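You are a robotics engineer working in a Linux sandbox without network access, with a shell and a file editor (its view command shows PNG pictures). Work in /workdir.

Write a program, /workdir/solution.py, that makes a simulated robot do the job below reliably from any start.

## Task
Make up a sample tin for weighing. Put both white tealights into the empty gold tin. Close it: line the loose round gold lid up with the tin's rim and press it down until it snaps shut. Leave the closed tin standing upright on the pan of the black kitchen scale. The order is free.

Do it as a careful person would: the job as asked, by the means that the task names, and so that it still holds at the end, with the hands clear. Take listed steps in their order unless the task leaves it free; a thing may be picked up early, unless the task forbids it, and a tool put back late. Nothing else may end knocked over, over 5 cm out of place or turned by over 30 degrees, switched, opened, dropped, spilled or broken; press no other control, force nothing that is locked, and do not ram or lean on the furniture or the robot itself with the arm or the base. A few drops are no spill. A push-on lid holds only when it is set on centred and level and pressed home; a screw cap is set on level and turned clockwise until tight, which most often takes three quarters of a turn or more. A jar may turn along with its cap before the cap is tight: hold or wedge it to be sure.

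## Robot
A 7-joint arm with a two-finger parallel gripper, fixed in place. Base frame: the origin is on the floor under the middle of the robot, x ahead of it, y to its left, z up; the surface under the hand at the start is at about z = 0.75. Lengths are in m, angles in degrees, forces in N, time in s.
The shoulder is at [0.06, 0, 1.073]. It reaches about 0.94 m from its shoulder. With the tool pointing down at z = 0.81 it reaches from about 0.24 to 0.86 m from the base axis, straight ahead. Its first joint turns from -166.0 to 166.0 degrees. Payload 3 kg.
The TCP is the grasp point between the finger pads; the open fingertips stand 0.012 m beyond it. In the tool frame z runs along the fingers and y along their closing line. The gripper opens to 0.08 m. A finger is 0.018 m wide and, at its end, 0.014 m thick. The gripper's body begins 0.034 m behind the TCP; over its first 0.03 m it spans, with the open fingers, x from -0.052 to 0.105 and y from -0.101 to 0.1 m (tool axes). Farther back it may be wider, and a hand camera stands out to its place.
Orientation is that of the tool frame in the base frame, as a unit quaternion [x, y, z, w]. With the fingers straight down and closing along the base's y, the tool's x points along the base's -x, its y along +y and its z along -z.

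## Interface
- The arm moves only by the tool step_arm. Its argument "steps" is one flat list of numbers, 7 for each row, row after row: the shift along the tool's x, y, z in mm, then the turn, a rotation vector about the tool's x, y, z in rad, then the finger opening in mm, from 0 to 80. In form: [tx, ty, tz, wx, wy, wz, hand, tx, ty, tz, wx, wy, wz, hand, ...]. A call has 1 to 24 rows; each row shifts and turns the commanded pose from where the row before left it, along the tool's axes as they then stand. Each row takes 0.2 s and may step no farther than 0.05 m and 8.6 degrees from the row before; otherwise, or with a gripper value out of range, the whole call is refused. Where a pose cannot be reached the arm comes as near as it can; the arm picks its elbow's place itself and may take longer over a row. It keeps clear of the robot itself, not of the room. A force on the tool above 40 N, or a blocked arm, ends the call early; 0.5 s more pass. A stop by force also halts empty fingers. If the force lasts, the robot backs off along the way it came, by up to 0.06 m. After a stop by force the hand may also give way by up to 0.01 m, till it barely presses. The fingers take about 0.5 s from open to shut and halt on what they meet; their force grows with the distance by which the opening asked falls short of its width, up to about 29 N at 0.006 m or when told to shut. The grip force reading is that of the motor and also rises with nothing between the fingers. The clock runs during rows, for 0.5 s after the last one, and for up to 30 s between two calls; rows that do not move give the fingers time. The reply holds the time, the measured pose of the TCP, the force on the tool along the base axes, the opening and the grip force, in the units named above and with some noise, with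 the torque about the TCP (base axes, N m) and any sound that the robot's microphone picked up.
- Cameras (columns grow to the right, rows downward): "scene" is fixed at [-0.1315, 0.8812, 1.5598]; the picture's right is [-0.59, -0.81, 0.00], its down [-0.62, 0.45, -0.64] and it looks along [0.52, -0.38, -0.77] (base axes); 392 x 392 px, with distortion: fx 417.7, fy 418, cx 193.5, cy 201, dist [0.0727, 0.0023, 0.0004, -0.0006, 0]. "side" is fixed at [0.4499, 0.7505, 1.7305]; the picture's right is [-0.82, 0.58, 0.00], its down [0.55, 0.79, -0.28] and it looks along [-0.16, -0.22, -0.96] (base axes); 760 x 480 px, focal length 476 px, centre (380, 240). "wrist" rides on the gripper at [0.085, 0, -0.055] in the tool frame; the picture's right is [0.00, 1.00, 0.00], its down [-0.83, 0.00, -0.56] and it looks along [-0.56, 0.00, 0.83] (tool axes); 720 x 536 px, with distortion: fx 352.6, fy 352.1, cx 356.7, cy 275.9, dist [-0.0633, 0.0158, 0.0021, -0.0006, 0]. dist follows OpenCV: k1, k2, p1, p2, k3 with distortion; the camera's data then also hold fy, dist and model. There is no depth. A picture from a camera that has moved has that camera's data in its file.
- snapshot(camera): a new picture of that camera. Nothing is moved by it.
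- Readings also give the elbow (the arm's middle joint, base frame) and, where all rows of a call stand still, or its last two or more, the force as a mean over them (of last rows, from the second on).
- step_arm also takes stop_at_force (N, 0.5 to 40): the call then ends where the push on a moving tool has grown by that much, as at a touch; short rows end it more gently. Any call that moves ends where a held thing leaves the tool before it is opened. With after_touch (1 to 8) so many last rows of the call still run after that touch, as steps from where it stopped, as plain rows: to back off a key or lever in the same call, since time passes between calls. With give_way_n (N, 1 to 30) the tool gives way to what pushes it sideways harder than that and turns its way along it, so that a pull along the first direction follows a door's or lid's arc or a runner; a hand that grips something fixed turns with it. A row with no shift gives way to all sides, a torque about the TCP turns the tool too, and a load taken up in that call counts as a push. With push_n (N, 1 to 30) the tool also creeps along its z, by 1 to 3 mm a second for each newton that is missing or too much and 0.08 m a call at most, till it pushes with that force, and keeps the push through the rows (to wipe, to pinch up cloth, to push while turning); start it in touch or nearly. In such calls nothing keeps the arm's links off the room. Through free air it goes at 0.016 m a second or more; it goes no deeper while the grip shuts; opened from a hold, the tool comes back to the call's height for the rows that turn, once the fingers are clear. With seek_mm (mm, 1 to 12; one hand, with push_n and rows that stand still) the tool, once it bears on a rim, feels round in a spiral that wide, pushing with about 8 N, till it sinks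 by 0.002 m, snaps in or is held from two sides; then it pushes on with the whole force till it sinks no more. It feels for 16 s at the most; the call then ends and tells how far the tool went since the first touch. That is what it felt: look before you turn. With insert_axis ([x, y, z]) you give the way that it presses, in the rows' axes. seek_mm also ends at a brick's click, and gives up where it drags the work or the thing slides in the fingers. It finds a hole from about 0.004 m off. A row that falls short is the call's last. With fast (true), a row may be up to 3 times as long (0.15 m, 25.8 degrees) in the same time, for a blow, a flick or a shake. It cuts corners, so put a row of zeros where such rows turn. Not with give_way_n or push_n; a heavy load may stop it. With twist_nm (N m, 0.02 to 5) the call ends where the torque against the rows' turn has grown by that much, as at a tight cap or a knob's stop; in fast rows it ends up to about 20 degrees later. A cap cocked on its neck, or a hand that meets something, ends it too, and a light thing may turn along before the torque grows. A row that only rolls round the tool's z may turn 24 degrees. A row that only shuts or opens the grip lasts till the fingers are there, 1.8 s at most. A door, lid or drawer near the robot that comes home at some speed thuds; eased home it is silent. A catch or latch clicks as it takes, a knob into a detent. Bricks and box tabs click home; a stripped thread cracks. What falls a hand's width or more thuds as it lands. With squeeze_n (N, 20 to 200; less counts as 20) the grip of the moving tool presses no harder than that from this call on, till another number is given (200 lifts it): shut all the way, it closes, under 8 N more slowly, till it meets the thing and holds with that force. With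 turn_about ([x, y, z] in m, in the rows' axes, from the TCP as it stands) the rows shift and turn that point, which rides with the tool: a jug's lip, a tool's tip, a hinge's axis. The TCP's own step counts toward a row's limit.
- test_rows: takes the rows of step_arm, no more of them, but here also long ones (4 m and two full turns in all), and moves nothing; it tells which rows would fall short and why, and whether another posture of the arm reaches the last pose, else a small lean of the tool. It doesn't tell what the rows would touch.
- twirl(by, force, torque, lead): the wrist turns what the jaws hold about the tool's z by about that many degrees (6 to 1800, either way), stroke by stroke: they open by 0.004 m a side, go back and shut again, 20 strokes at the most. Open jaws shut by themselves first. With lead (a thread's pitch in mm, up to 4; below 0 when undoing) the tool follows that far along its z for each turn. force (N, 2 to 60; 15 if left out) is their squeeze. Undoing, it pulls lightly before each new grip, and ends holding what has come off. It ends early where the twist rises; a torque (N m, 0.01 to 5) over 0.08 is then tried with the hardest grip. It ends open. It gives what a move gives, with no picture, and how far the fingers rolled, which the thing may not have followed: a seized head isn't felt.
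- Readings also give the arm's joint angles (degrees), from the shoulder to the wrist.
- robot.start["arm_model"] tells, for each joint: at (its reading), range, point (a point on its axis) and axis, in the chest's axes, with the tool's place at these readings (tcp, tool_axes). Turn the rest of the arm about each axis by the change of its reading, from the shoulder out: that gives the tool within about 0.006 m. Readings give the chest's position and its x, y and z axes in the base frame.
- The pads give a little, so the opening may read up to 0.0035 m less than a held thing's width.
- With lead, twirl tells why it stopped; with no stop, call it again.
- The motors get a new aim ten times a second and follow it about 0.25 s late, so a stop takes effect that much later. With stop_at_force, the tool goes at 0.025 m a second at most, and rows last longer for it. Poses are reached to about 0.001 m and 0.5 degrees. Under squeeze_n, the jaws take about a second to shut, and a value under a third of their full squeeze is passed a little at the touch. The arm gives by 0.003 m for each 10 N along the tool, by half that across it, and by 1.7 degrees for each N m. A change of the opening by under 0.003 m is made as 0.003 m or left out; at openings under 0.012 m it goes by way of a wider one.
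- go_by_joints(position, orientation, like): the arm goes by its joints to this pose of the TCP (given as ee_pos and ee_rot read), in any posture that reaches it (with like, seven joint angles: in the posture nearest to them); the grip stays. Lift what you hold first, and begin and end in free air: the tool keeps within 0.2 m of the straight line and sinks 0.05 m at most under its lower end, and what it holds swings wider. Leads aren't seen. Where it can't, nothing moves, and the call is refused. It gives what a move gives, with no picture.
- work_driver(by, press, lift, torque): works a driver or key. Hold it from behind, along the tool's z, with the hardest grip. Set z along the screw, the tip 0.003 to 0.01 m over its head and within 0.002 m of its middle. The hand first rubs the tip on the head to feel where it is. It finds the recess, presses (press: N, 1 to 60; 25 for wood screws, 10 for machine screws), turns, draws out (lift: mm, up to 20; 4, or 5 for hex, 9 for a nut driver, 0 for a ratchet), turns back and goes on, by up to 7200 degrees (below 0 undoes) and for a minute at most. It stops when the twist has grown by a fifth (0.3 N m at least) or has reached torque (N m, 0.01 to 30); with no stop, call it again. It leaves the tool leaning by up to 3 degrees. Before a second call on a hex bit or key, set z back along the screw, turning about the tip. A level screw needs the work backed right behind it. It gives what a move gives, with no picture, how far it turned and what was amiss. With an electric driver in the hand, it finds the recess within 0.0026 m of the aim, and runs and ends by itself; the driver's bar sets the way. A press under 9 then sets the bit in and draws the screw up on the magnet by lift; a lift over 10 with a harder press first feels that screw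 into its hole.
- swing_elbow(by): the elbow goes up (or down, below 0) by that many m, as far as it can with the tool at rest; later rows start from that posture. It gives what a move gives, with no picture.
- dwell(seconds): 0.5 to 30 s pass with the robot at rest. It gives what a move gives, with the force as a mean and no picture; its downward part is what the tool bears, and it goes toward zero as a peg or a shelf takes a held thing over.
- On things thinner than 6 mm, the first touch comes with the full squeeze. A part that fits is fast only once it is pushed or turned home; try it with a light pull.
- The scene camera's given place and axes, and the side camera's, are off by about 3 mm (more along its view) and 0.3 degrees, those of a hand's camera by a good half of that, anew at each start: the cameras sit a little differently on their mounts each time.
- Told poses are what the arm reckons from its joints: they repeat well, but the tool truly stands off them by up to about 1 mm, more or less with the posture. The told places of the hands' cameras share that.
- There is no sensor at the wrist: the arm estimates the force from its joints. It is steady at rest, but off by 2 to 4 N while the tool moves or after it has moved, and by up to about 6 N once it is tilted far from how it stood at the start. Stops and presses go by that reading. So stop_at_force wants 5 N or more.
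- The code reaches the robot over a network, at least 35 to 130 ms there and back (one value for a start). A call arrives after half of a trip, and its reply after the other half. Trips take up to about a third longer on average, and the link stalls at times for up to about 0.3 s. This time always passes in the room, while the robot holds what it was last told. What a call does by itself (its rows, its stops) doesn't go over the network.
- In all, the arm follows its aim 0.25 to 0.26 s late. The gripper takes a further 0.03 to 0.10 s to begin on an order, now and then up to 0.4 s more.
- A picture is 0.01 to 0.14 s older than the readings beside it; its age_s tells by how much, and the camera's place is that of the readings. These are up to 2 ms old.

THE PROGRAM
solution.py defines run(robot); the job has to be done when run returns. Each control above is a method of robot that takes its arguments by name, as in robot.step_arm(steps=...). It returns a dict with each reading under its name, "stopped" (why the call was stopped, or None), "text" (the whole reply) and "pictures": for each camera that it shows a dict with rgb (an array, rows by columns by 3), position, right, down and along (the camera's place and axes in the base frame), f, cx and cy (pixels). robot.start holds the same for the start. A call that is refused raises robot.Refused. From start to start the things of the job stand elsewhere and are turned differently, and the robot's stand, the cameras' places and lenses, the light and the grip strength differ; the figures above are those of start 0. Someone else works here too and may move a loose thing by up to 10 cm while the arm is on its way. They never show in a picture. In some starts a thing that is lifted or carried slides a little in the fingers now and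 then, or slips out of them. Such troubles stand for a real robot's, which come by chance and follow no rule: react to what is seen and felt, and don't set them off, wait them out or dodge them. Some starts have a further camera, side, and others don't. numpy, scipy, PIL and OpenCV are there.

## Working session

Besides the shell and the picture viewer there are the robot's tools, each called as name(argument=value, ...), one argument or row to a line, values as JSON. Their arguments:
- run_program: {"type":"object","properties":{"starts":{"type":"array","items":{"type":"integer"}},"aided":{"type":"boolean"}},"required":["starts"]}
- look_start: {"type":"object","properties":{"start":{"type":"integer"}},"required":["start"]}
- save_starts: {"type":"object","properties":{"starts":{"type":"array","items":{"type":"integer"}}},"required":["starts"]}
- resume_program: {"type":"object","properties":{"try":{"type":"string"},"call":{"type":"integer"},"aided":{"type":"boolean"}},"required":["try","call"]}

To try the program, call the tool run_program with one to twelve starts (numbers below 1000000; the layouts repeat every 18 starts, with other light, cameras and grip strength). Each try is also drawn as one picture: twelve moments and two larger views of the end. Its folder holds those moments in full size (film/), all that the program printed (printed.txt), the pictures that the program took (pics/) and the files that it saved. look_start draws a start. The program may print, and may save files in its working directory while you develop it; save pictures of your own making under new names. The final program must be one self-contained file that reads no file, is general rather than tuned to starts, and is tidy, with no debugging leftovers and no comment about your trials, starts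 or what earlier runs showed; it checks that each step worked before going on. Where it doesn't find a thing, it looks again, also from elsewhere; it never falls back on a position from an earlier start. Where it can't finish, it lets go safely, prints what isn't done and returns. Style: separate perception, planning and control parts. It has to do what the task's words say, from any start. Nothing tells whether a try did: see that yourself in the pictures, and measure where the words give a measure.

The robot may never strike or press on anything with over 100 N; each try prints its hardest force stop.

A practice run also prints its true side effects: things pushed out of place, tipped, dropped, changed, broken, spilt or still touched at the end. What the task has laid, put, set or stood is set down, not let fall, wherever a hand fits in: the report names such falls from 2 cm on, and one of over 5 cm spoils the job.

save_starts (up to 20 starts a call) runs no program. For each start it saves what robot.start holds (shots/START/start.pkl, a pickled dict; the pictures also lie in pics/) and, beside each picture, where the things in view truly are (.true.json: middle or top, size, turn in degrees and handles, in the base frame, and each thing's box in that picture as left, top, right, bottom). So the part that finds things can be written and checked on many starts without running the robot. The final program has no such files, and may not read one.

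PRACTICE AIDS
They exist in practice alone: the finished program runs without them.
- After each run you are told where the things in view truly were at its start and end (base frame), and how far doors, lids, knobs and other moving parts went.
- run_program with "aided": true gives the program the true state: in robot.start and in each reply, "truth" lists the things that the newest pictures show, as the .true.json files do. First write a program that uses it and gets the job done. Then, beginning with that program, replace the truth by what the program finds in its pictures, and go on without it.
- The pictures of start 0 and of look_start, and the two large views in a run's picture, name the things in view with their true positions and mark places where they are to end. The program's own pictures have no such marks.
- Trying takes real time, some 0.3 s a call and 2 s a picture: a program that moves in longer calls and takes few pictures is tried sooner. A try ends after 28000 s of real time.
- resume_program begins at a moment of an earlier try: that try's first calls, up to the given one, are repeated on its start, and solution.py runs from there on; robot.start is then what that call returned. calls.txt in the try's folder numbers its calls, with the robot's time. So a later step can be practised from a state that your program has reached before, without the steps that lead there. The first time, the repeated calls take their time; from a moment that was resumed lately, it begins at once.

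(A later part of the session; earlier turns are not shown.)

run_program(
  starts=[70001,81234,92345,103457,214568,325679,436781,547892,658903,769014,870125,981236],
)

```text
start 70001: the program ran to its end; ended at 111 s after 94 calls; force stops 0; side effects: none; picture: runs/026_start70001/film.png
truly, at the start (base frame, m): tealight middle [0.42, 0.52, 0.758], turned 0.0 degrees; candle tin middle [0.28, 0.55, 0.773], turned 0.0 degrees; tealight middle [0.18, 0.67, 0.758], turned 0.0 degrees; kitchen scale pan top [0.4, 0.788, 0.768], turned 0.0 degrees; tin lid middle [0.15, 0.55, 0.755], turned 0.0 degrees
truly, at the end (base frame, m): tealight middle [0.403, 0.793, 0.78], turned -66.0 degrees; candle tin middle [0.4, 0.795, 0.791], turned -1.0 degrees; tealight middle [0.402, 0.791, 0.797], turned 15.0 degrees; kitchen scale pan top [0.4, 0.788, 0.768], turned 0.0 degrees; tin lid middle [0.4, 0.795, 0.812], turned 92.0 degrees; kitchen scale tare button middle [0.455, 0.684, 0.769], slid to -0.0 (shut 0.0, open 0.002); kitchen scale middle [0.4, 0.77, 0.759], turned 0.0 degrees; stirring stick middle [0.253, 0.91, 0.829], turned 0.0 degrees; stirrer pot middle [0.23, 0.91, 0.79], turned 0.0 degrees; wax pellet tub middle [0.33, 1.03, 0.803], turned 0.0 degrees; fragrance bottle cap middle [0.124, 0.949, 0.805], turned 14.0 degrees; fragrance bottle middle [0.124, 0.949, 0.779], turned 14.0 degrees; dial middle [0.5, 1.05, 0.798], turned to 0.0 degrees (shut 0.0, open 355.0); fragrance bottle cap middle [0.062, 0.931, 0.805], turned 2.0 degrees; melter power switch middle [0.724, 0.857, 0.81], turned to 90.0 degrees (shut 0.0, open 90.0); kitchen timer middle [0.5, 1.05, 0.767], turned 0.0 degrees
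truly, parts that move: kitchen scale tare button slides from 0 (shut) to 2 (open) mm: -0 at the start, -0 to -0 on the way, -0 at the end; melter power switch turns from 0 (shut) to 90 (open) degrees: 90 at the start, 90 to 90 on the way, 90 at the end; dial turns from 0 (shut) to 355 (open) degrees: 0 at the start, 0 to 0 on the way, 0 at the end
Done: the closed tin stands on the scale with both tealights in it.

start 81234: the program ran to its end; ended at 112 s after 90 calls; force stops 0; side effects: none; picture: runs/026_start81234/film.png
truly, at the start (base frame, m): tealight middle [0.42, 0.52, 0.758], turned 0.0 degrees; candle tin middle [0.28, 0.55, 0.773], turned 0.0 degrees; tealight middle [0.18, 0.67, 0.758], turned 0.0 degrees; kitchen scale pan top [0.4, 0.788, 0.768], turned 0.0 degrees; tin lid middle [0.15, 0.55, 0.755], turned 0.0 degrees
truly, at the end (base frame, m): tealight middle [0.404, 0.787, 0.797], turned -66.0 degrees; candle tin middle [0.403, 0.79, 0.791], turned -2.0 degrees; tealight middle [0.399, 0.79, 0.78], turned 17.0 degrees; kitchen scale pan top [0.4, 0.788, 0.768], turned 0.0 degrees; tin lid middle [0.403, 0.79, 0.812], turned 99.0 degrees; kitchen scale tare button middle [0.455, 0.684, 0.769], slid to -0.0 (shut 0.0, open 0.002); kitchen scale middle [0.4, 0.77, 0.759], turned 0.0 degrees; stirring stick middle [0.253, 0.91, 0.829], turned 0.0 degrees; stirrer pot middle [0.23, 0.91, 0.79], turned 0.0 degrees; wax pellet tub middle [0.33, 1.03, 0.803], turned 0.0 degrees; fragrance bottle cap middle [0.124, 0.949, 0.805], turned 14.0 degrees; fragrance bottle middle [0.124, 0.949, 0.779], turned 14.0 degrees; dial middle [0.5, 1.05, 0.798], turned to 0.0 degrees (shut 0.0, open 355.0); melter power switch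 middle [0.724, 0.857, 0.81], turned to 90.0 degrees (shut 0.0, open 90.0); fragrance bottle cap middle [0.062, 0.931, 0.805], turned 2.0 degrees; kitchen timer middle [0.5, 1.05, 0.767], turned 0.0 degrees
truly, parts that move: kitchen scale tare button slides from 0 (shut) to 2 (open) mm: -0 at the start, -0 to -0 on the way, -0 at the end; dial turns from 0 (shut) to 355 (open) degrees: 0 at the start, 0 to 0 on the way, 0 at the end; melter power switch turns from 0 (shut) to 90 (open) degrees: 90 at the start, 90 to 90 on the way, 90 at the end
Done: the closed tin stands on the scale with both tealights in it.

start 92345: the program ran to its end; ended at 109 s after 93 calls; force stops 0; side effects: none; picture: runs/026_start92345/film.png
truly, at the start (base frame, m): tealight middle [0.27, 0.42, 0.758], turned 0.0 degrees; candle tin middle [0.13, 0.45, 0.773], turned 0.0 degrees; tealight middle [0.03, 0.57, 0.758], turned 0.0 degrees; kitchen scale pan top [0.25, 0.688, 0.768], turned 0.0 degrees; tin lid middle [0.0, 0.45, 0.755], turned 0.0 degrees; wooden wick holder middle [-0.155, 0.64, 0.751], turned 95.0 degrees; wooden wick holder middle [-0.185, 0.64, 0.751], turned 88.0 degrees; short candle wick middle [-0.245, 0.63, 0.756], turned 96.0 degrees; short candle wick middle [-0.27, 0.63, 0.756], turned 93.0 degrees; short candle wick middle [-0.296, 0.63, 0.756], turned 90.0 degrees
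truly, at the end (base frame, m): tealight middle [0.251, 0.688, 0.797], turned -49.0 degrees; candle tin middle [0.251, 0.69, 0.791], turned -4.0 degrees; tealight middle [0.252, 0.692, 0.78], turned -41.0 degrees; kitchen scale pan top [0.25, 0.688, 0.768], turned 0.0 degrees; tin lid middle [0.251, 0.69, 0.812], turned 95.0 degrees; kitchen scale tare button middle [0.305, 0.584, 0.769], slid to -0.0 (shut 0.0, open 0.002); kitchen scale middle [0.25, 0.67, 0.759], turned 0.0 degrees; stirring stick middle [0.103, 0.81, 0.829], turned 0.0 degrees; stirrer pot middle [0.08, 0.81, 0.79], turned 0.0 degrees; wax pellet tub middle [0.18, 0.93, 0.803], turned 0.0 degrees; fragrance bottle cap middle [-0.026, 0.849, 0.805], turned 14.0 degrees; dial middle [0.35, 0.95, 0.798], turned to 0.0 degrees (shut 0.0, open 355.0); fragrance bottle middle [-0.026, 0.849, 0.779], turned 14.0 degrees; melter power switch middle [0.574, 0.757, 0.81], turned to 90.0 degrees (shut 0.0, open 90.0); kitchen timer middle [0.35, 0.95, 0.767], turned 0.0 degrees; fragrance bottle cap middle [-0.088, 0.831, 0.805], turned 2.0 degrees
truly, parts that move: kitchen scale tare button slides from 0 (shut) to 2 (open) mm: -0 at the start, -0 to -0 on the way, -0 at the end; melter power switch turns from 0 (shut) to 90 (open) degrees: 90 at the start, 90 to 90 on the way, 90 at the end; wax tap turns from 0 (shut) to 90 (open) degrees: 0 at the start, 0 to 0 on the way, 0 at the end; dial turns from 0 (shut) to 355 (open) degrees: 0 at the start, 0 to 0 on the way, 0 at the end
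Done: the closed tin stands on the scale with both tealights in it.

start 103457: the program ran to its end; ended at 113 s after 95 calls; force stops 0; side effects: none; picture: runs/026_start103457/film.png
truly, at the start (base frame, m): tealight middle [0.523, 0.212, 0.758], turned -45.0 degrees; candle tin middle [0.445, 0.332, 0.773], turned -45.0 degrees; tealight middle [0.46, 0.488, 0.758], turned -45.0 degrees; kitchen scale pan top [0.699, 0.416, 0.768], turned -45.0 degrees; tin lid middle [0.354, 0.424, 0.755], turned -45.0 degrees; kitchen scale tare button middle [0.664, 0.303, 0.769], slid to -0.0 (shut 0.0, open 0.002); kitchen scale middle [0.686, 0.403, 0.759], turned -45.0 degrees; wooden wick holder middle [0.378, 0.668, 0.751], turned 50.0 degrees; stirring stick middle [0.681, 0.606, 0.829], turned -45.0 degrees
truly, at the end (base frame, m): tealight middle [0.705, 0.411, 0.797], turned -96.0 degrees; candle tin middle [0.699, 0.415, 0.791], turned -51.0 degrees; tealight middle [0.701, 0.413, 0.78], turned -91.0 degrees; kitchen scale pan top [0.699, 0.416, 0.768], turned -45.0 degrees; tin lid middle [0.699, 0.415, 0.812], turned 23.0 degrees; kitchen scale tare button middle [0.664, 0.303, 0.769], slid to -0.0 (shut 0.0, open 0.002); kitchen scale middle [0.686, 0.403, 0.759], turned -45.0 degrees; stirring stick middle [0.681, 0.606, 0.829], turned -45.0 degrees; stirrer pot middle [0.665, 0.622, 0.79], turned -45.0 degrees; wax pellet tub middle [0.82, 0.636, 0.803], turned -45.0 degrees; fragrance bottle cap middle [0.617, 0.725, 0.805], turned -31.0 degrees; dial middle [0.955, 0.53, 0.798], turned to 0.0 degrees (shut 0.0, open 355.0); melter power switch middle [0.977, 0.236, 0.81], turned to 90.0 degrees (shut 0.0, open 90.0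); fragrance bottle middle [0.617, 0.725, 0.779], turned -31.0 degrees; kitchen timer middle [0.955, 0.53, 0.767], turned -45.0 degrees; wax tap middle [1.006, 0.175, 0.964], turned to 0.0 degrees (shut 0.0, open 90.0)
truly, parts that move: kitchen scale tare button slides from 0 (shut) to 2 (open) mm: -0 at the start, -0 to -0 on the way, -0 at the end; dial turns from 0 (shut) to 355 (open) degrees: 0 at the start, 0 to 0 on the way, 0 at the end; melter power switch turns from 0 (shut) to 90 (open) degrees: 90 at the start, 90 to 90 on the way, 90 at the end; wax tap turns from 0 (shut) to 90 (open) degrees: 0 at the start, 0 to 0 on the way, 0 at the end; melter thermostat turns from 0 (shut) to 135 (open) degrees: 45 at the start, 45 to 45 on the way, 45 at the end
Done: the closed tin stands on the scale with both tealights in it.

start 214568: the program ran to its end; ended at 105 s after 92 calls; force stops 0; side effects: none; picture: runs/026_start214568/film.png
truly, at the start (base frame, m): tealight middle [0.37, 0.42, 0.758], turned 0.0 degrees; candle tin middle [0.23, 0.45, 0.773], turned 0.0 degrees; tealight middle [0.13, 0.57, 0.758], turned 0.0 degrees; kitchen scale pan top [0.35, 0.688, 0.768], turned 0.0 degrees; tin lid middle [0.1, 0.45, 0.755], turned 0.0 degrees; wooden wick holder middle [-0.055, 0.64, 0.751], turned 95.0 degrees; wooden wick holder middle [-0.085, 0.64, 0.751], turned 88.0 degrees; short candle wick middle [-0.145, 0.63, 0.756], turned 96.0 degrees; short candle wick middle [-0.17, 0.63, 0.756], turned 93.0 degrees; short candle wick middle [-0.196, 0.63, 0.756], turned 90.0 degrees; fragrance bottle cap middle [0.012, 0.831, 0.805], turned 2.0 degrees; fragrance bottle cap middle [-0.05, 0.825, 0.805], turned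 -10.0 degrees; stirring stick middle [0.203, 0.81, 0.829], turned 0.0 degrees; fragrance bottle cap middle [0.074, 0.849, 0.805], turned 14.0 degrees; fragrance bottle middle [0.012, 0.831, 0.779], turned 2.0 degrees; fragrance bottle middle [-0.05, 0.825, 0.779], turned -10.0 degrees
truly, at the end (base frame, m): tealight middle [0.36, 0.691, 0.797], turned -64.0 degrees; candle tin middle [0.353, 0.69, 0.791], turned -4.0 degrees; tealight middle [0.344, 0.694, 0.78], turned 10.0 degrees; kitchen scale pan top [0.35, 0.688, 0.768], turned 0.0 degrees; tin lid middle [0.353, 0.69, 0.812], turned 72.0 degrees; kitchen scale middle [0.35, 0.67, 0.759], turned 0.0 degrees; kitchen scale tare button middle [0.405, 0.584, 0.769], slid to -0.0 (shut 0.0, open 0.002); stirring stick middle [0.203, 0.81, 0.829], turned 0.0 degrees; stirrer pot middle [0.18, 0.81, 0.79], turned 0.0 degrees; wax pellet tub middle [0.28, 0.93, 0.803], turned 0.0 degrees; fragrance bottle cap middle [0.074, 0.849, 0.805], turned 14.0 degrees; dial middle [0.45, 0.95, 0.798], turned to 0.0 degrees (shut 0.0, open 355.0); fragrance bottle middle [0.074, 0.849, 0.779], turned 14.0 degrees; melter power switch middle [0.674, 0.757, 0.81], turned to 90.0 degrees (shut 0.0, open 90.0); kitchen timer middle [0.45, 0.95, 0.767], turned 0.0 degrees; fragrance bottle cap middle [0.012, 0.831, 0.805], turned 2.0 degrees
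truly, parts that move: kitchen scale tare button slides from 0 (shut) to 2 (open) mm: -0 at the start, -0 to -0 on the way, -0 at the end; melter power switch turns from 0 (shut) to 90 (open) degrees: 90 at the start, 90 to 90 on the way, 90 at the end; wax tap turns from 0 (shut) to 90 (open) degrees: 0 at the start, 0 to 0 on the way, 0 at the end; dial turns from 0 (shut) to 355 (open) degrees: 0 at the start, 0 to 0 on the way, 0 at the end
Done: the closed tin stands on the scale with both tealights in it.

start 325679: the program ran to its end; ended at 104 s after 90 calls; force stops 0; side effects: none; picture: runs/026_start325679/film.png
truly, at the start (base frame, m): tealight middle [0.27, 0.42, 0.758], turned 0.0 degrees; candle tin middle [0.13, 0.45, 0.773], turned 0.0 degrees; tealight middle [0.03, 0.57, 0.758], turned 0.0 degrees; kitchen scale pan top [0.25, 0.688, 0.768], turned 0.0 degrees; kitchen scale tare button middle [0.305, 0.584, 0.769], slid to -0.0 (shut 0.0, open 0.002); kitchen scale middle [0.25, 0.67, 0.759], turned 0.0 degrees; tin lid middle [0.0, 0.45, 0.755], turned 0.0 degrees; stirring stick middle [0.103, 0.81, 0.829], turned 0.0 degrees
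truly, at the end (base frame, m): tealight middle [0.252, 0.685, 0.797], turned -50.0 degrees; candle tin middle [0.251, 0.692, 0.791], turned -7.0 degrees; tealight middle [0.252, 0.692, 0.78], turned -49.0 degrees; kitchen scale pan top [0.25, 0.688, 0.768], turned 0.0 degrees; tin lid middle [0.251, 0.692, 0.812], turned 91.0 degrees; kitchen scale tare button middle [0.305, 0.584, 0.769], slid to -0.0 (shut 0.0, open 0.002); kitchen scale middle [0.25, 0.67, 0.759], turned 0.0 degrees; stirring stick middle [0.103, 0.81, 0.829], turned 0.0 degrees; stirrer pot middle [0.08, 0.81, 0.79], turned 0.0 degrees; wax pellet tub middle [0.18, 0.93, 0.803], turned 0.0 degrees; fragrance bottle cap middle [-0.026, 0.849, 0.805], turned 14.0 degrees; dial middle [0.35, 0.95, 0.798], turned to 0.0 degrees (shut 0.0, open 355.0); fragrance bottle middle [-0.026, 0.849, 0.779], turned 14.0 degrees; melter power switch middle [0.574, 0.757, 0.81], turned to 90.0 degrees (shut 0.0, open 90.0); kitchen timer middle [0.35, 0.95, 0.767], turned 0.0 degrees; fragrance bottle middle [-0.088, 0.831, 0.779], turned 2.0 degrees
truly, parts that move: kitchen scale tare button slides from 0 (shut) to 2 (open) mm: -0 at the start, -0 to -0 on the way, -0 at the end; dial turns from 0 (shut) to 355 (open) degrees: 0 at the start, 0 to 0 on the way, 0 at the end; melter power switch turns from 0 (shut) to 90 (open) degrees: 90 at the start, 90 to 90 on the way, 90 at the end
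Done: the closed tin stands on the scale with both tealights in it.

start 436781: the program ran to its end; ended at 108 s after 98 calls; force stops 0; side effects: none; picture: runs/026_start436781/film.png
truly, at the start (base frame, m): tealight middle [0.523, 0.212, 0.758], turned -45.0 degrees; candle tin middle [0.445, 0.333, 0.773], turned -45.0 degrees; tealight middle [0.459, 0.488, 0.758], turned -45.0 degrees; kitchen scale pan top [0.698, 0.416, 0.768], turned -45.0 degrees; tin lid middle [0.353, 0.424, 0.755], turned -45.0 degrees; wooden wick holder middle [0.378, 0.668, 0.751], turned 50.0 degrees; short candle wick middle [0.307, 0.724, 0.756], turned 51.0 degrees; wooden wick holder middle [0.357, 0.69, 0.751], turned 43.0 degrees; short candle wick middle [0.289, 0.742, 0.756], turned 48.0 degrees; short candle wick middle [0.271, 0.761, 0.756], turned 45.0 degrees
truly, at the end (base frame, m): tealight middle [0.7, 0.425, 0.797], turned -95.0 degrees; candle tin middle [0.701, 0.419, 0.791], turned -53.0 degrees; tealight middle [0.701, 0.419, 0.78], turned -92.0 degrees; kitchen scale pan top [0.698, 0.416, 0.768], turned -45.0 degrees; tin lid middle [0.701, 0.419, 0.812], turned 22.0 degrees; kitchen scale tare button middle [0.664, 0.304, 0.769], slid to -0.0 (shut 0.0, open 0.002); kitchen scale middle [0.686, 0.403, 0.759], turned -45.0 degrees; stirring stick middle [0.68, 0.607, 0.829], turned -45.0 degrees; stirrer pot middle [0.664, 0.623, 0.79], turned -45.0 degrees; wax pellet tub middle [0.82, 0.637, 0.803], turned -45.0 degrees; fragrance bottle cap middle [0.617, 0.725, 0.805], turned -31.0 degrees; dial middle [0.954, 0.531, 0.798], turned to 0.0 degrees (shut 0.0, open 355.0); melter power switch middle [0.977, 0.236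, 0.81], turned to 90.0 degrees (shut 0.0, open 90.0); fragrance bottle middle [0.617, 0.725, 0.779], turned -31.0 degrees; kitchen timer middle [0.954, 0.531, 0.767], turned -45.0 degrees; wax tap middle [1.006, 0.175, 0.964], turned to 0.0 degrees (shut 0.0, open 90.0)
truly, parts that move: kitchen scale tare button slides from 0 (shut) to 2 (open) mm: -0 at the start, -0 to -0 on the way, -0 at the end; dial turns from 0 (shut) to 355 (open) degrees: 0 at the start, 0 to 0 on the way, 0 at the end; melter power switch turns from 0 (shut) to 90 (open) degrees: 90 at the start, 90 to 90 on the way, 90 at the end; wax tap turns from 0 (shut) to 90 (open) degrees: 0 at the start, 0 to 0 on the way, 0 at the end; melter thermostat turns from 0 (shut) to 135 (open) degrees: 45 at the start, 45 to 45 on the way, 45 at the end
Done: the closed tin stands on the scale with both tealights in it.

start 547892: the program ran to its end; ended at 108 s after 93 calls; force stops 0; side effects: none; picture: runs/026_start547892/film.png
truly, at the start (base frame, m): tealight middle [0.37, 0.42, 0.758], turned 0.0 degrees; candle tin middle [0.23, 0.45, 0.773], turned 0.0 degrees; tealight middle [0.13, 0.57, 0.758], turned 0.0 degrees; kitchen scale pan top [0.35, 0.688, 0.768], turned 0.0 degrees; tin lid middle [0.1, 0.45, 0.755], turned 0.0 degrees; kitchen scale tare button middle [0.405, 0.584, 0.769], slid to -0.0 (shut 0.0, open 0.002); wooden wick holder middle [-0.055, 0.64, 0.751], turned 95.0 degrees; kitchen scale middle [0.35, 0.67, 0.759], turned 0.0 degrees; wooden wick holder middle [-0.085, 0.64, 0.751], turned 88.0 degrees
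truly, at the end (base frame, m): tealight middle [0.35, 0.694, 0.78], turned -65.0 degrees; candle tin middle [0.352, 0.691, 0.791], turned -5.0 degrees; tealight middle [0.346, 0.691, 0.797], turned 12.0 degrees; kitchen scale pan top [0.35, 0.688, 0.768], turned 0.0 degrees; tin lid middle [0.352, 0.691, 0.812], turned 87.0 degrees; kitchen scale middle [0.35, 0.67, 0.759], turned 0.0 degrees; kitchen scale tare button middle [0.405, 0.584, 0.769], slid to -0.0 (shut 0.0, open 0.002); stirring stick middle [0.203, 0.81, 0.829], turned 0.0 degrees; stirrer pot middle [0.18, 0.81, 0.79], turned 0.0 degrees; wax pellet tub middle [0.28, 0.93, 0.803], turned 0.0 degrees; fragrance bottle cap middle [0.074, 0.849, 0.805], turned 14.0 degrees; dial middle [0.45, 0.95, 0.798], turned to 0.0 degrees (shut 0.0, open 355.0); fragrance bottle middle [0.074, 0.849, 0.779], turned 14.0 degrees; melter power switch middle [0.674, 0.757, 0.81], turned to 90.0 degrees (shut 0.0, open 90.0); kitchen timer middle [0.45, 0.95, 0.767], turned 0.0 degrees; fragrance bottle cap middle [0.012, 0.831, 0.805], turned 2.0 degrees
truly, parts that move: kitchen scale tare button slides from 0 (shut) to 2 (open) mm: -0 at the start, -0 to -0 on the way, -0 at the end; dial turns from 0 (shut) to 355 (open) degrees: 0 at the start, 0 to 0 on the way, 0 at the end; melter power switch turns from 0 (shut) to 90 (open) degrees: 90 at the start, 90 to 90 on the way, 90 at the end
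Done: the closed tin stands on the scale with both tealights in it.

start 658903: the program ran to its end; ended at 109 s after 93 calls; force stops 0; side effects: none; picture: runs/026_start658903/film.png
truly, at the start (base frame, m): tealight middle [0.37, -0.32, 0.758], turned -90.0 degrees; candle tin middle [0.4, -0.18, 0.773], turned -90.0 degrees; tealight middle [0.52, -0.08, 0.758], turned -90.0 degrees; kitchen scale pan top [0.638, -0.3, 0.768], turned -90.0 degrees; tin lid middle [0.4, -0.05, 0.755], turned -90.0 degrees; kitchen scale tare button middle [0.534, -0.355, 0.769], slid to -0.0 (shut 0.0, open 0.002); kitchen scale middle [0.62, -0.3, 0.759], turned -90.0 degrees; stirring stick middle [0.76, -0.153, 0.829], turned -90.0 degrees; stirrer pot middle [0.76, -0.13, 0.79], turned -90.0 degrees; wooden wick holder middle [0.59, 0.105, 0.751], turned 5.0 degrees
truly, at the end (base frame, m): tealight middle [0.639, -0.302, 0.78], turned -162.0 degrees; candle tin middle [0.64, -0.302, 0.791], turned -90.0 degrees; tealight middle [0.631, -0.302, 0.797], turned -79.0 degrees; kitchen scale pan top [0.638, -0.3, 0.768], turned -90.0 degrees; tin lid middle [0.64, -0.302, 0.812], turned -3.0 degrees; kitchen scale middle [0.62, -0.3, 0.759], turned -90.0 degrees; kitchen scale tare button middle [0.534, -0.355, 0.769], slid to -0.0 (shut 0.0, open 0.002); stirring stick middle [0.76, -0.153, 0.829], turned -90.0 degrees; stirrer pot middle [0.76, -0.13, 0.79], turned -90.0 degrees; wax pellet tub middle [0.88, -0.23, 0.803], turned -90.0 degrees; fragrance bottle cap middle [0.799, -0.024, 0.805], turned -76.0 degrees; fragrance bottle middle [0.799, -0.024, 0.779], turned -76.0 degrees; dial middle [0.9, -0.4, 0.798], turned to 0.0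 degrees (shut 0.0, open 355.0); kitchen timer middle [0.9, -0.4, 0.767], turned -90.0 degrees; fragrance bottle cap middle [0.781, 0.038, 0.805], turned -88.0 degrees; fragrance bottle middle [0.781, 0.038, 0.779], turned -88.0 degrees
truly, parts that move: kitchen scale tare button slides from 0 (shut) to 2 (open) mm: -0 at the start, -0 to -0 on the way, -0 at the end; dial turns from 0 (shut) to 355 (open) degrees: 0 at the start, 0 to 0 on the way, 0 at the end; melter power switch turns from 0 (shut) to 90 (open) degrees: 90 at the start, 90 to 90 on the way, 90 at the end
Done: the closed tin stands on the scale with both tealights in it.

start 769014: the program ran to its end; ended at 133 s after 108 calls; force stops 0; side effects: none; picture: runs/026_start769014/film.png
truly, at the start (base frame, m): tealight middle [0.42, 0.52, 0.758], turned 0.0 degrees; candle tin middle [0.28, 0.55, 0.773], turned 0.0 degrees; tealight middle [0.18, 0.67, 0.758], turned 0.0 degrees; kitchen scale pan top [0.4, 0.788, 0.768], turned 0.0 degrees
truly, at the end (base frame, m): tealight middle [0.398, 0.793, 0.797], turned -97.0 degrees; candle tin middle [0.401, 0.792, 0.791], turned -2.0 degrees; tealight middle [0.4, 0.788, 0.78], turned 15.0 degrees; kitchen scale pan top [0.4, 0.788, 0.768], turned 0.0 degrees; tin lid middle [0.401, 0.792, 0.812], turned 91.0 degrees; kitchen scale tare button middle [0.455, 0.684, 0.769], slid to -0.0 (shut 0.0, open 0.002); kitchen scale middle [0.4, 0.77, 0.759], turned 0.0 degrees; stirring stick middle [0.253, 0.91, 0.829], turned 0.0 degrees; stirrer pot middle [0.23, 0.91, 0.79], turned 0.0 degrees; wax pellet tub middle [0.33, 1.03, 0.803], turned 0.0 degrees; fragrance bottle cap middle [0.124, 0.949, 0.805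], turned 14.0 degrees; fragrance bottle middle [0.124, 0.949, 0.779], turned 14.0 degrees; dial middle [0.5, 1.05, 0.798], turned to 0.0 degrees (shut 0.0, open 355.0); melter power switch middle [0.724, 0.857, 0.81], turned to 90.0 degrees (shut 0.0, open 90.0); kitchen timer middle [0.5, 1.05, 0.767], turned 0.0 degrees; wooden wick holder middle [-0.005, 0.74, 0.751], turned 95.0 degrees
truly, parts that move: kitchen scale tare button slides from 0 (shut) to 2 (open) mm: -0 at the start, -0 to -0 on the way, -0 at the end; melter power switch turns from 0 (shut) to 90 (open) degrees: 90 at the start, 90 to 90 on the way, 90 at the end; wax tap turns from 0 (shut) to 90 (open) degrees: 0 at the start, 0 to 0 on the way, 0 at the end; dial turns from 0 (shut) to 355 (open) degrees: 0 at the start, 0 to 0 on the way, 0 at the end; melter thermostat turns from 0 (shut) to 135 (open) degrees: 45 at the start, 45 to 45 on the way, 45 at the end
Trying again: the fingers missed the tealight.
Done: the closed tin stands on the scale with both tealights in it.

start 870125: the program ran to its end; ended at 116 s after 99 calls; force stops 0; side effects: none; picture: runs/026_start870125/film.png
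truly, at the start (base frame, m): tealight middle [0.27, 0.42, 0.758], turned 0.0 degrees; candle tin middle [0.13, 0.45, 0.773], turned 0.0 degrees; tealight middle [0.03, 0.57, 0.758], turned 0.0 degrees; kitchen scale pan top [0.25, 0.688, 0.768], turned 0.0 degrees; tin lid middle [0.0, 0.45, 0.755], turned 0.0 degrees; kitchen scale tare button middle [0.305, 0.584, 0.769], slid to -0.0 (shut 0.0, open 0.002)
truly, at the end (base frame, m): tealight middle [0.252, 0.687, 0.797], turned -49.0 degrees; candle tin middle [0.251, 0.688, 0.791], turned -7.0 degrees; tealight middle [0.25, 0.689, 0.78], turned -46.0 degrees; kitchen scale pan top [0.25, 0.688, 0.768], turned 0.0 degrees; tin lid middle [0.251, 0.688, 0.812], turned 83.0 degrees; kitchen scale tare button middle [0.305, 0.584, 0.769], slid to -0.0 (shut 0.0, open 0.002); kitchen scale middle [0.25, 0.67, 0.759], turned 0.0 degrees; stirring stick middle [0.103, 0.81, 0.829], turned 0.0 degrees; stirrer pot middle [0.08, 0.81, 0.79], turned 0.0 degrees; wax pellet tub middle [0.18, 0.93, 0.803], turned 0.0 degrees; fragrance bottle cap middle [-0.026, 0.849, 0.805], turned 14.0 degrees; dial middle [0.35, 0.95, 0.798], turned to 0.0 degrees (shut 0.0, open 355.0); melter power switch middle [0.574, 0.757, 0.81], turned to 90.0 degrees (shut 0.0, open 90.0); fragrance bottle middle [-0.026, 0.849, 0.779], turned 14.0 degrees; kitchen timer middle [0.35, 0.95, 0.767], turned 0.0 degrees; fragrance bottle cap middle [-0.088, 0.831, 0.805], turned 2.0 degrees
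truly, parts that move: kitchen scale tare button slides from 0 (shut) to 2 (open) mm: -0 at the start, -0 to -0 on the way, -0 at the end; melter power switch turns from 0 (shut) to 90 (open) degrees: 90 at the start, 90 to 90 on the way, 90 at the end; wax tap turns from 0 (shut) to 90 (open) degrees: 0 at the start, 0 to 0 on the way, 0 at the end; dial turns from 0 (shut) to 355 (open) degrees: 0 at the start, 0 to 0 on the way, 0 at the end
Done: the closed tin stands on the scale with both tealights in it.

start 981236: the program ran to its end; ended at 107 s after 91 calls; force stops 0; side effects: none; picture: runs/026_start981236/film.png
truly, at the start (base frame, m): tealight middle [0.32, 0.42, 0.758], turned 0.0 degrees; candle tin middle [0.18, 0.45, 0.773], turned 0.0 degrees; tealight middle [0.08, 0.57, 0.758], turned 0.0 degrees; kitchen scale pan top [0.3, 0.688, 0.768], turned 0.0 degrees; short candle wick middle [-0.195, 0.63, 0.756], turned 96.0 degrees; short candle wick middle [-0.22, 0.63, 0.756], turned 93.0 degrees; short candle wick middle [-0.246, 0.63, 0.756], turned 90.0 degrees; wooden wick holder middle [-0.135, 0.64, 0.751], turned 88.0 degrees; wooden wick holder middle [-0.105, 0.64, 0.751], turned 95.0 degrees; tin lid middle [0.05, 0.45, 0.755], turned 0.0 degrees; fragrance bottle cap middle [-0.1, 0.825, 0.805], turned -10.0 degrees; wooden gift tag middle [-0.245, 0.76, 0.751], turned 3.0 degrees; fragrance bottle cap middle [-0.038, 0.831, 0.805], turned 2.0 degrees; fragrance bottle middle [-0.1, 0.825, 0.779], turned -10.0 degrees; fragrance bottle middle [-0.038, 0.831, 0.779], turned 2.0 degrees; rubber stamp middle [-0.2, 0.87, 0.789], turned 6.0 degrees
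truly, at the end (base frame, m): tealight middle [0.298, 0.688, 0.797], turned -59.0 degrees; candle tin middle [0.304, 0.688, 0.791], turned -2.0 degrees; tealight middle [0.31, 0.687, 0.78], turned 11.0 degrees; kitchen scale pan top [0.3, 0.688, 0.768], turned 0.0 degrees; tin lid middle [0.304, 0.688, 0.812], turned 89.0 degrees; kitchen scale tare button middle [0.355, 0.584, 0.769], slid to -0.0 (shut 0.0, open 0.002); kitchen scale middle [0.3, 0.67, 0.759], turned 0.0 degrees; stirring stick middle [0.153, 0.81, 0.829], turned 0.0 degrees; stirrer pot middle [0.13, 0.81, 0.79], turned 0.0 degrees; wax pellet tub middle [0.23, 0.93, 0.803], turned 0.0 degrees; fragrance bottle cap middle [0.024, 0.849, 0.805], turned 14.0 degrees; dial middle [0.4, 0.95, 0.798], turned to 0.0 degrees (shut 0.0, open 355.0); fragrance bottle middle [0.024, 0.849, 0.779], turned 14.0 degrees; melter power switch middle [0.624, 0.757, 0.81], turned to 90.0 degrees (shut 0.0, open 90.0); kitchen timer middle [0.4, 0.95, 0.767], turned 0.0 degrees; fragrance bottle cap middle [-0.038, 0.831, 0.805], turned 2.0 degrees
truly, parts that move: kitchen scale tare button slides from 0 (shut) to 2 (open) mm: -0 at the start, -0 to -0 on the way, -0 at the end; dial turns from 0 (shut) to 355 (open) degrees: 0 at the start, 0 to 0 on the way, 0 at the end; melter power switch turns from 0 (shut) to 90 (open) degrees: 90 at the start, 90 to 90 on the way, 90 at the end
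Done: the closed tin stands on the scale with both tealights in it.
```

```bash
cd /workdir; python - <<'EOF'
import cv2, numpy as np, glob
ims=[]
for d in sorted(glob.glob('runs/02[346]_start*')):
    im=cv2.imread(sorted(glob.glob(d+'/pics/*_wrist.png'))[-1])[60:380,190:530]
    im=cv2.resize(cv2.rotate(im,cv2.ROTATE_180),(170,160),interpolation=cv2.INTER_AREA)
    cv2.putText(im,d.split('start')[1],(3,14),0,0.45,(0,255,0),1); ims.append(im)
print(len(ims))
cv2.imwrite('dev/a.png',np.vstack([np.hstack(ims[i:i+9]) for i in range(0,36,9)]))
rows=[]
for d in ('023_start107','024_start113','026_start769014'):
    fs=sorted(glob.glob(f'runs/{d}/pics/*_wrist.png'))[8:20]
    r=[]
    for f in fs:
        im=cv2.resize(cv2.imread(f),(240,179),interpolation=cv2.INTER_AREA); cv2.putText(im,d[9:]+' #'+f[-13:-10],(3,14),0,0.45,(0,255,0),1); r.append(im)
    rows+= [np.hstack(r[:6]),np.hstack(r[6:])]
cv2.imwrite('dev/b.png',np.vstack(rows))
EOF
md5sum solution.py runs/026_start981236/solution.py runs/023_start100/solution.py
```

```text
36
71c23ba3c2a1764d0927f1d05801aa29  solution.py
71c23ba3c2a1764d0927f1d05801aa29  runs/026_start981236/solution.py
71c23ba3c2a1764d0927f1d05801aa29  runs/023_start100/solution.py
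```

View /workdir/dev/a.png

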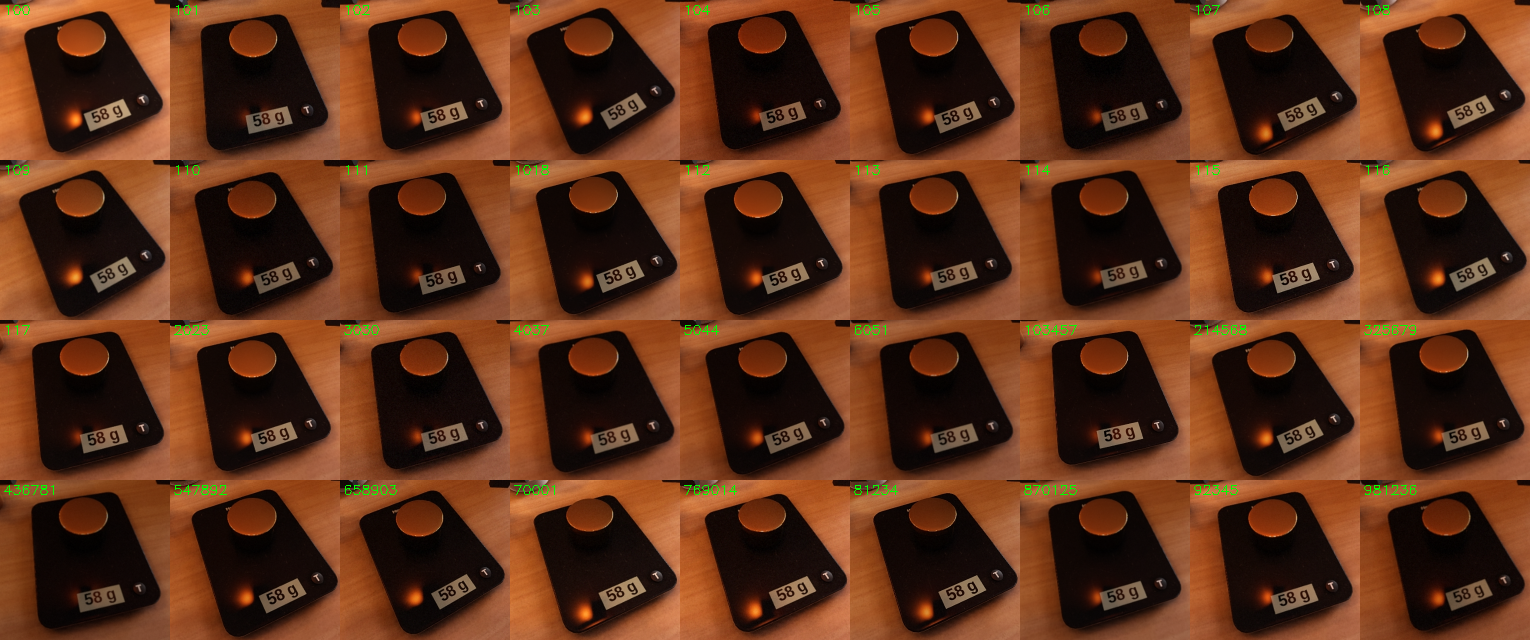

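View /workdir/dev/b.png

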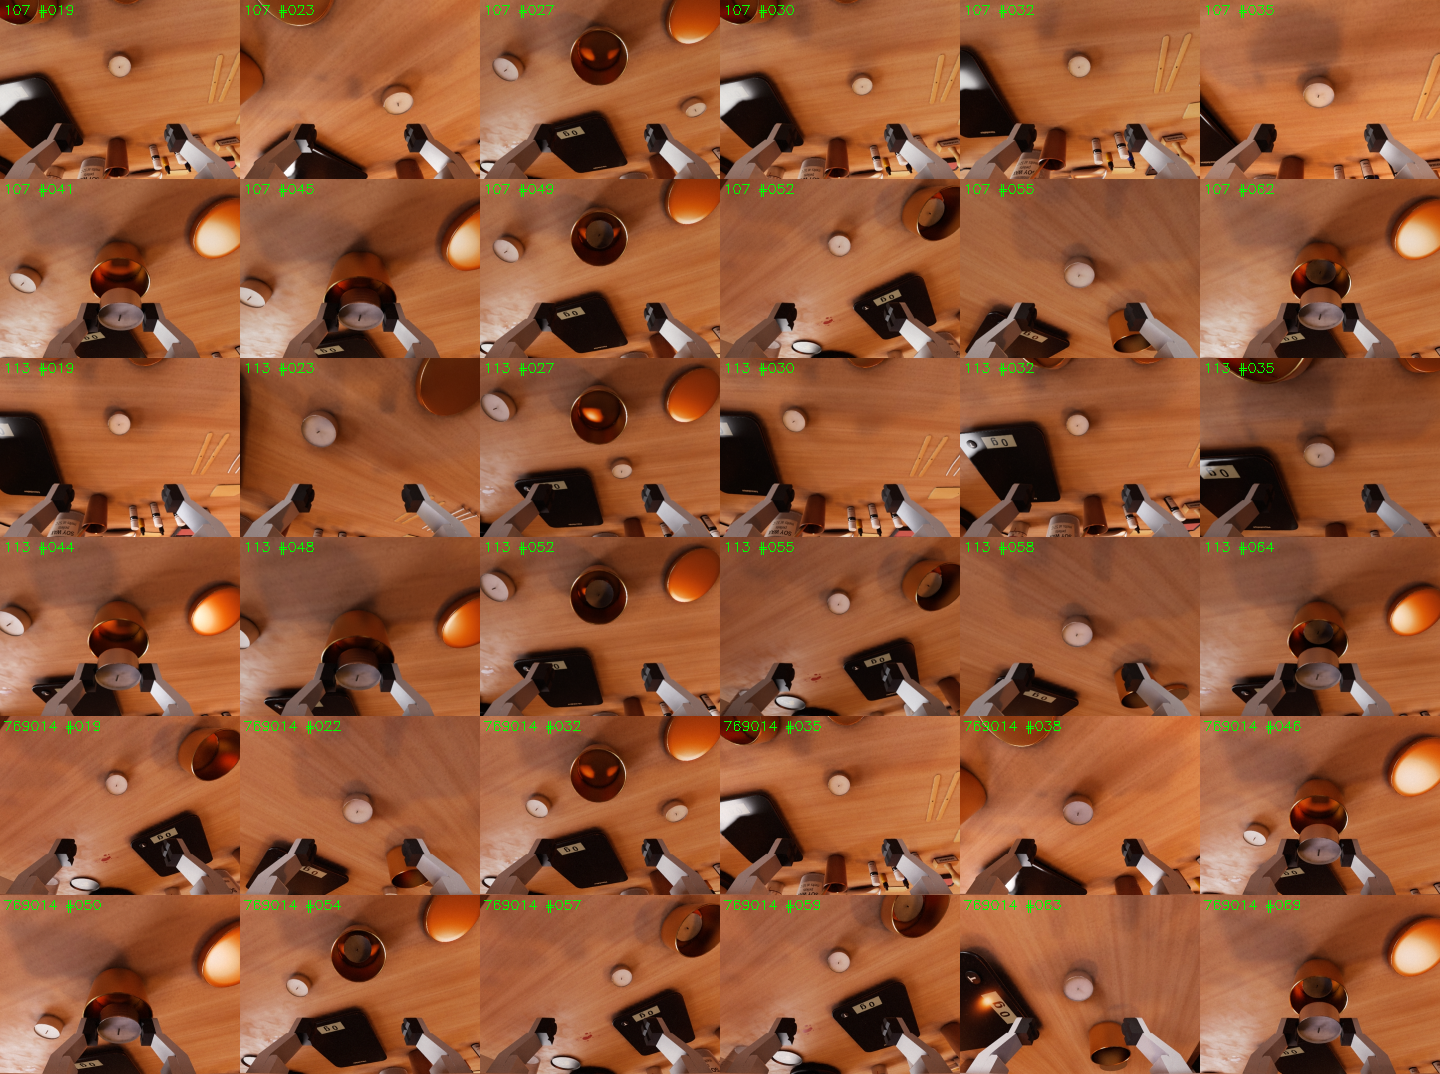

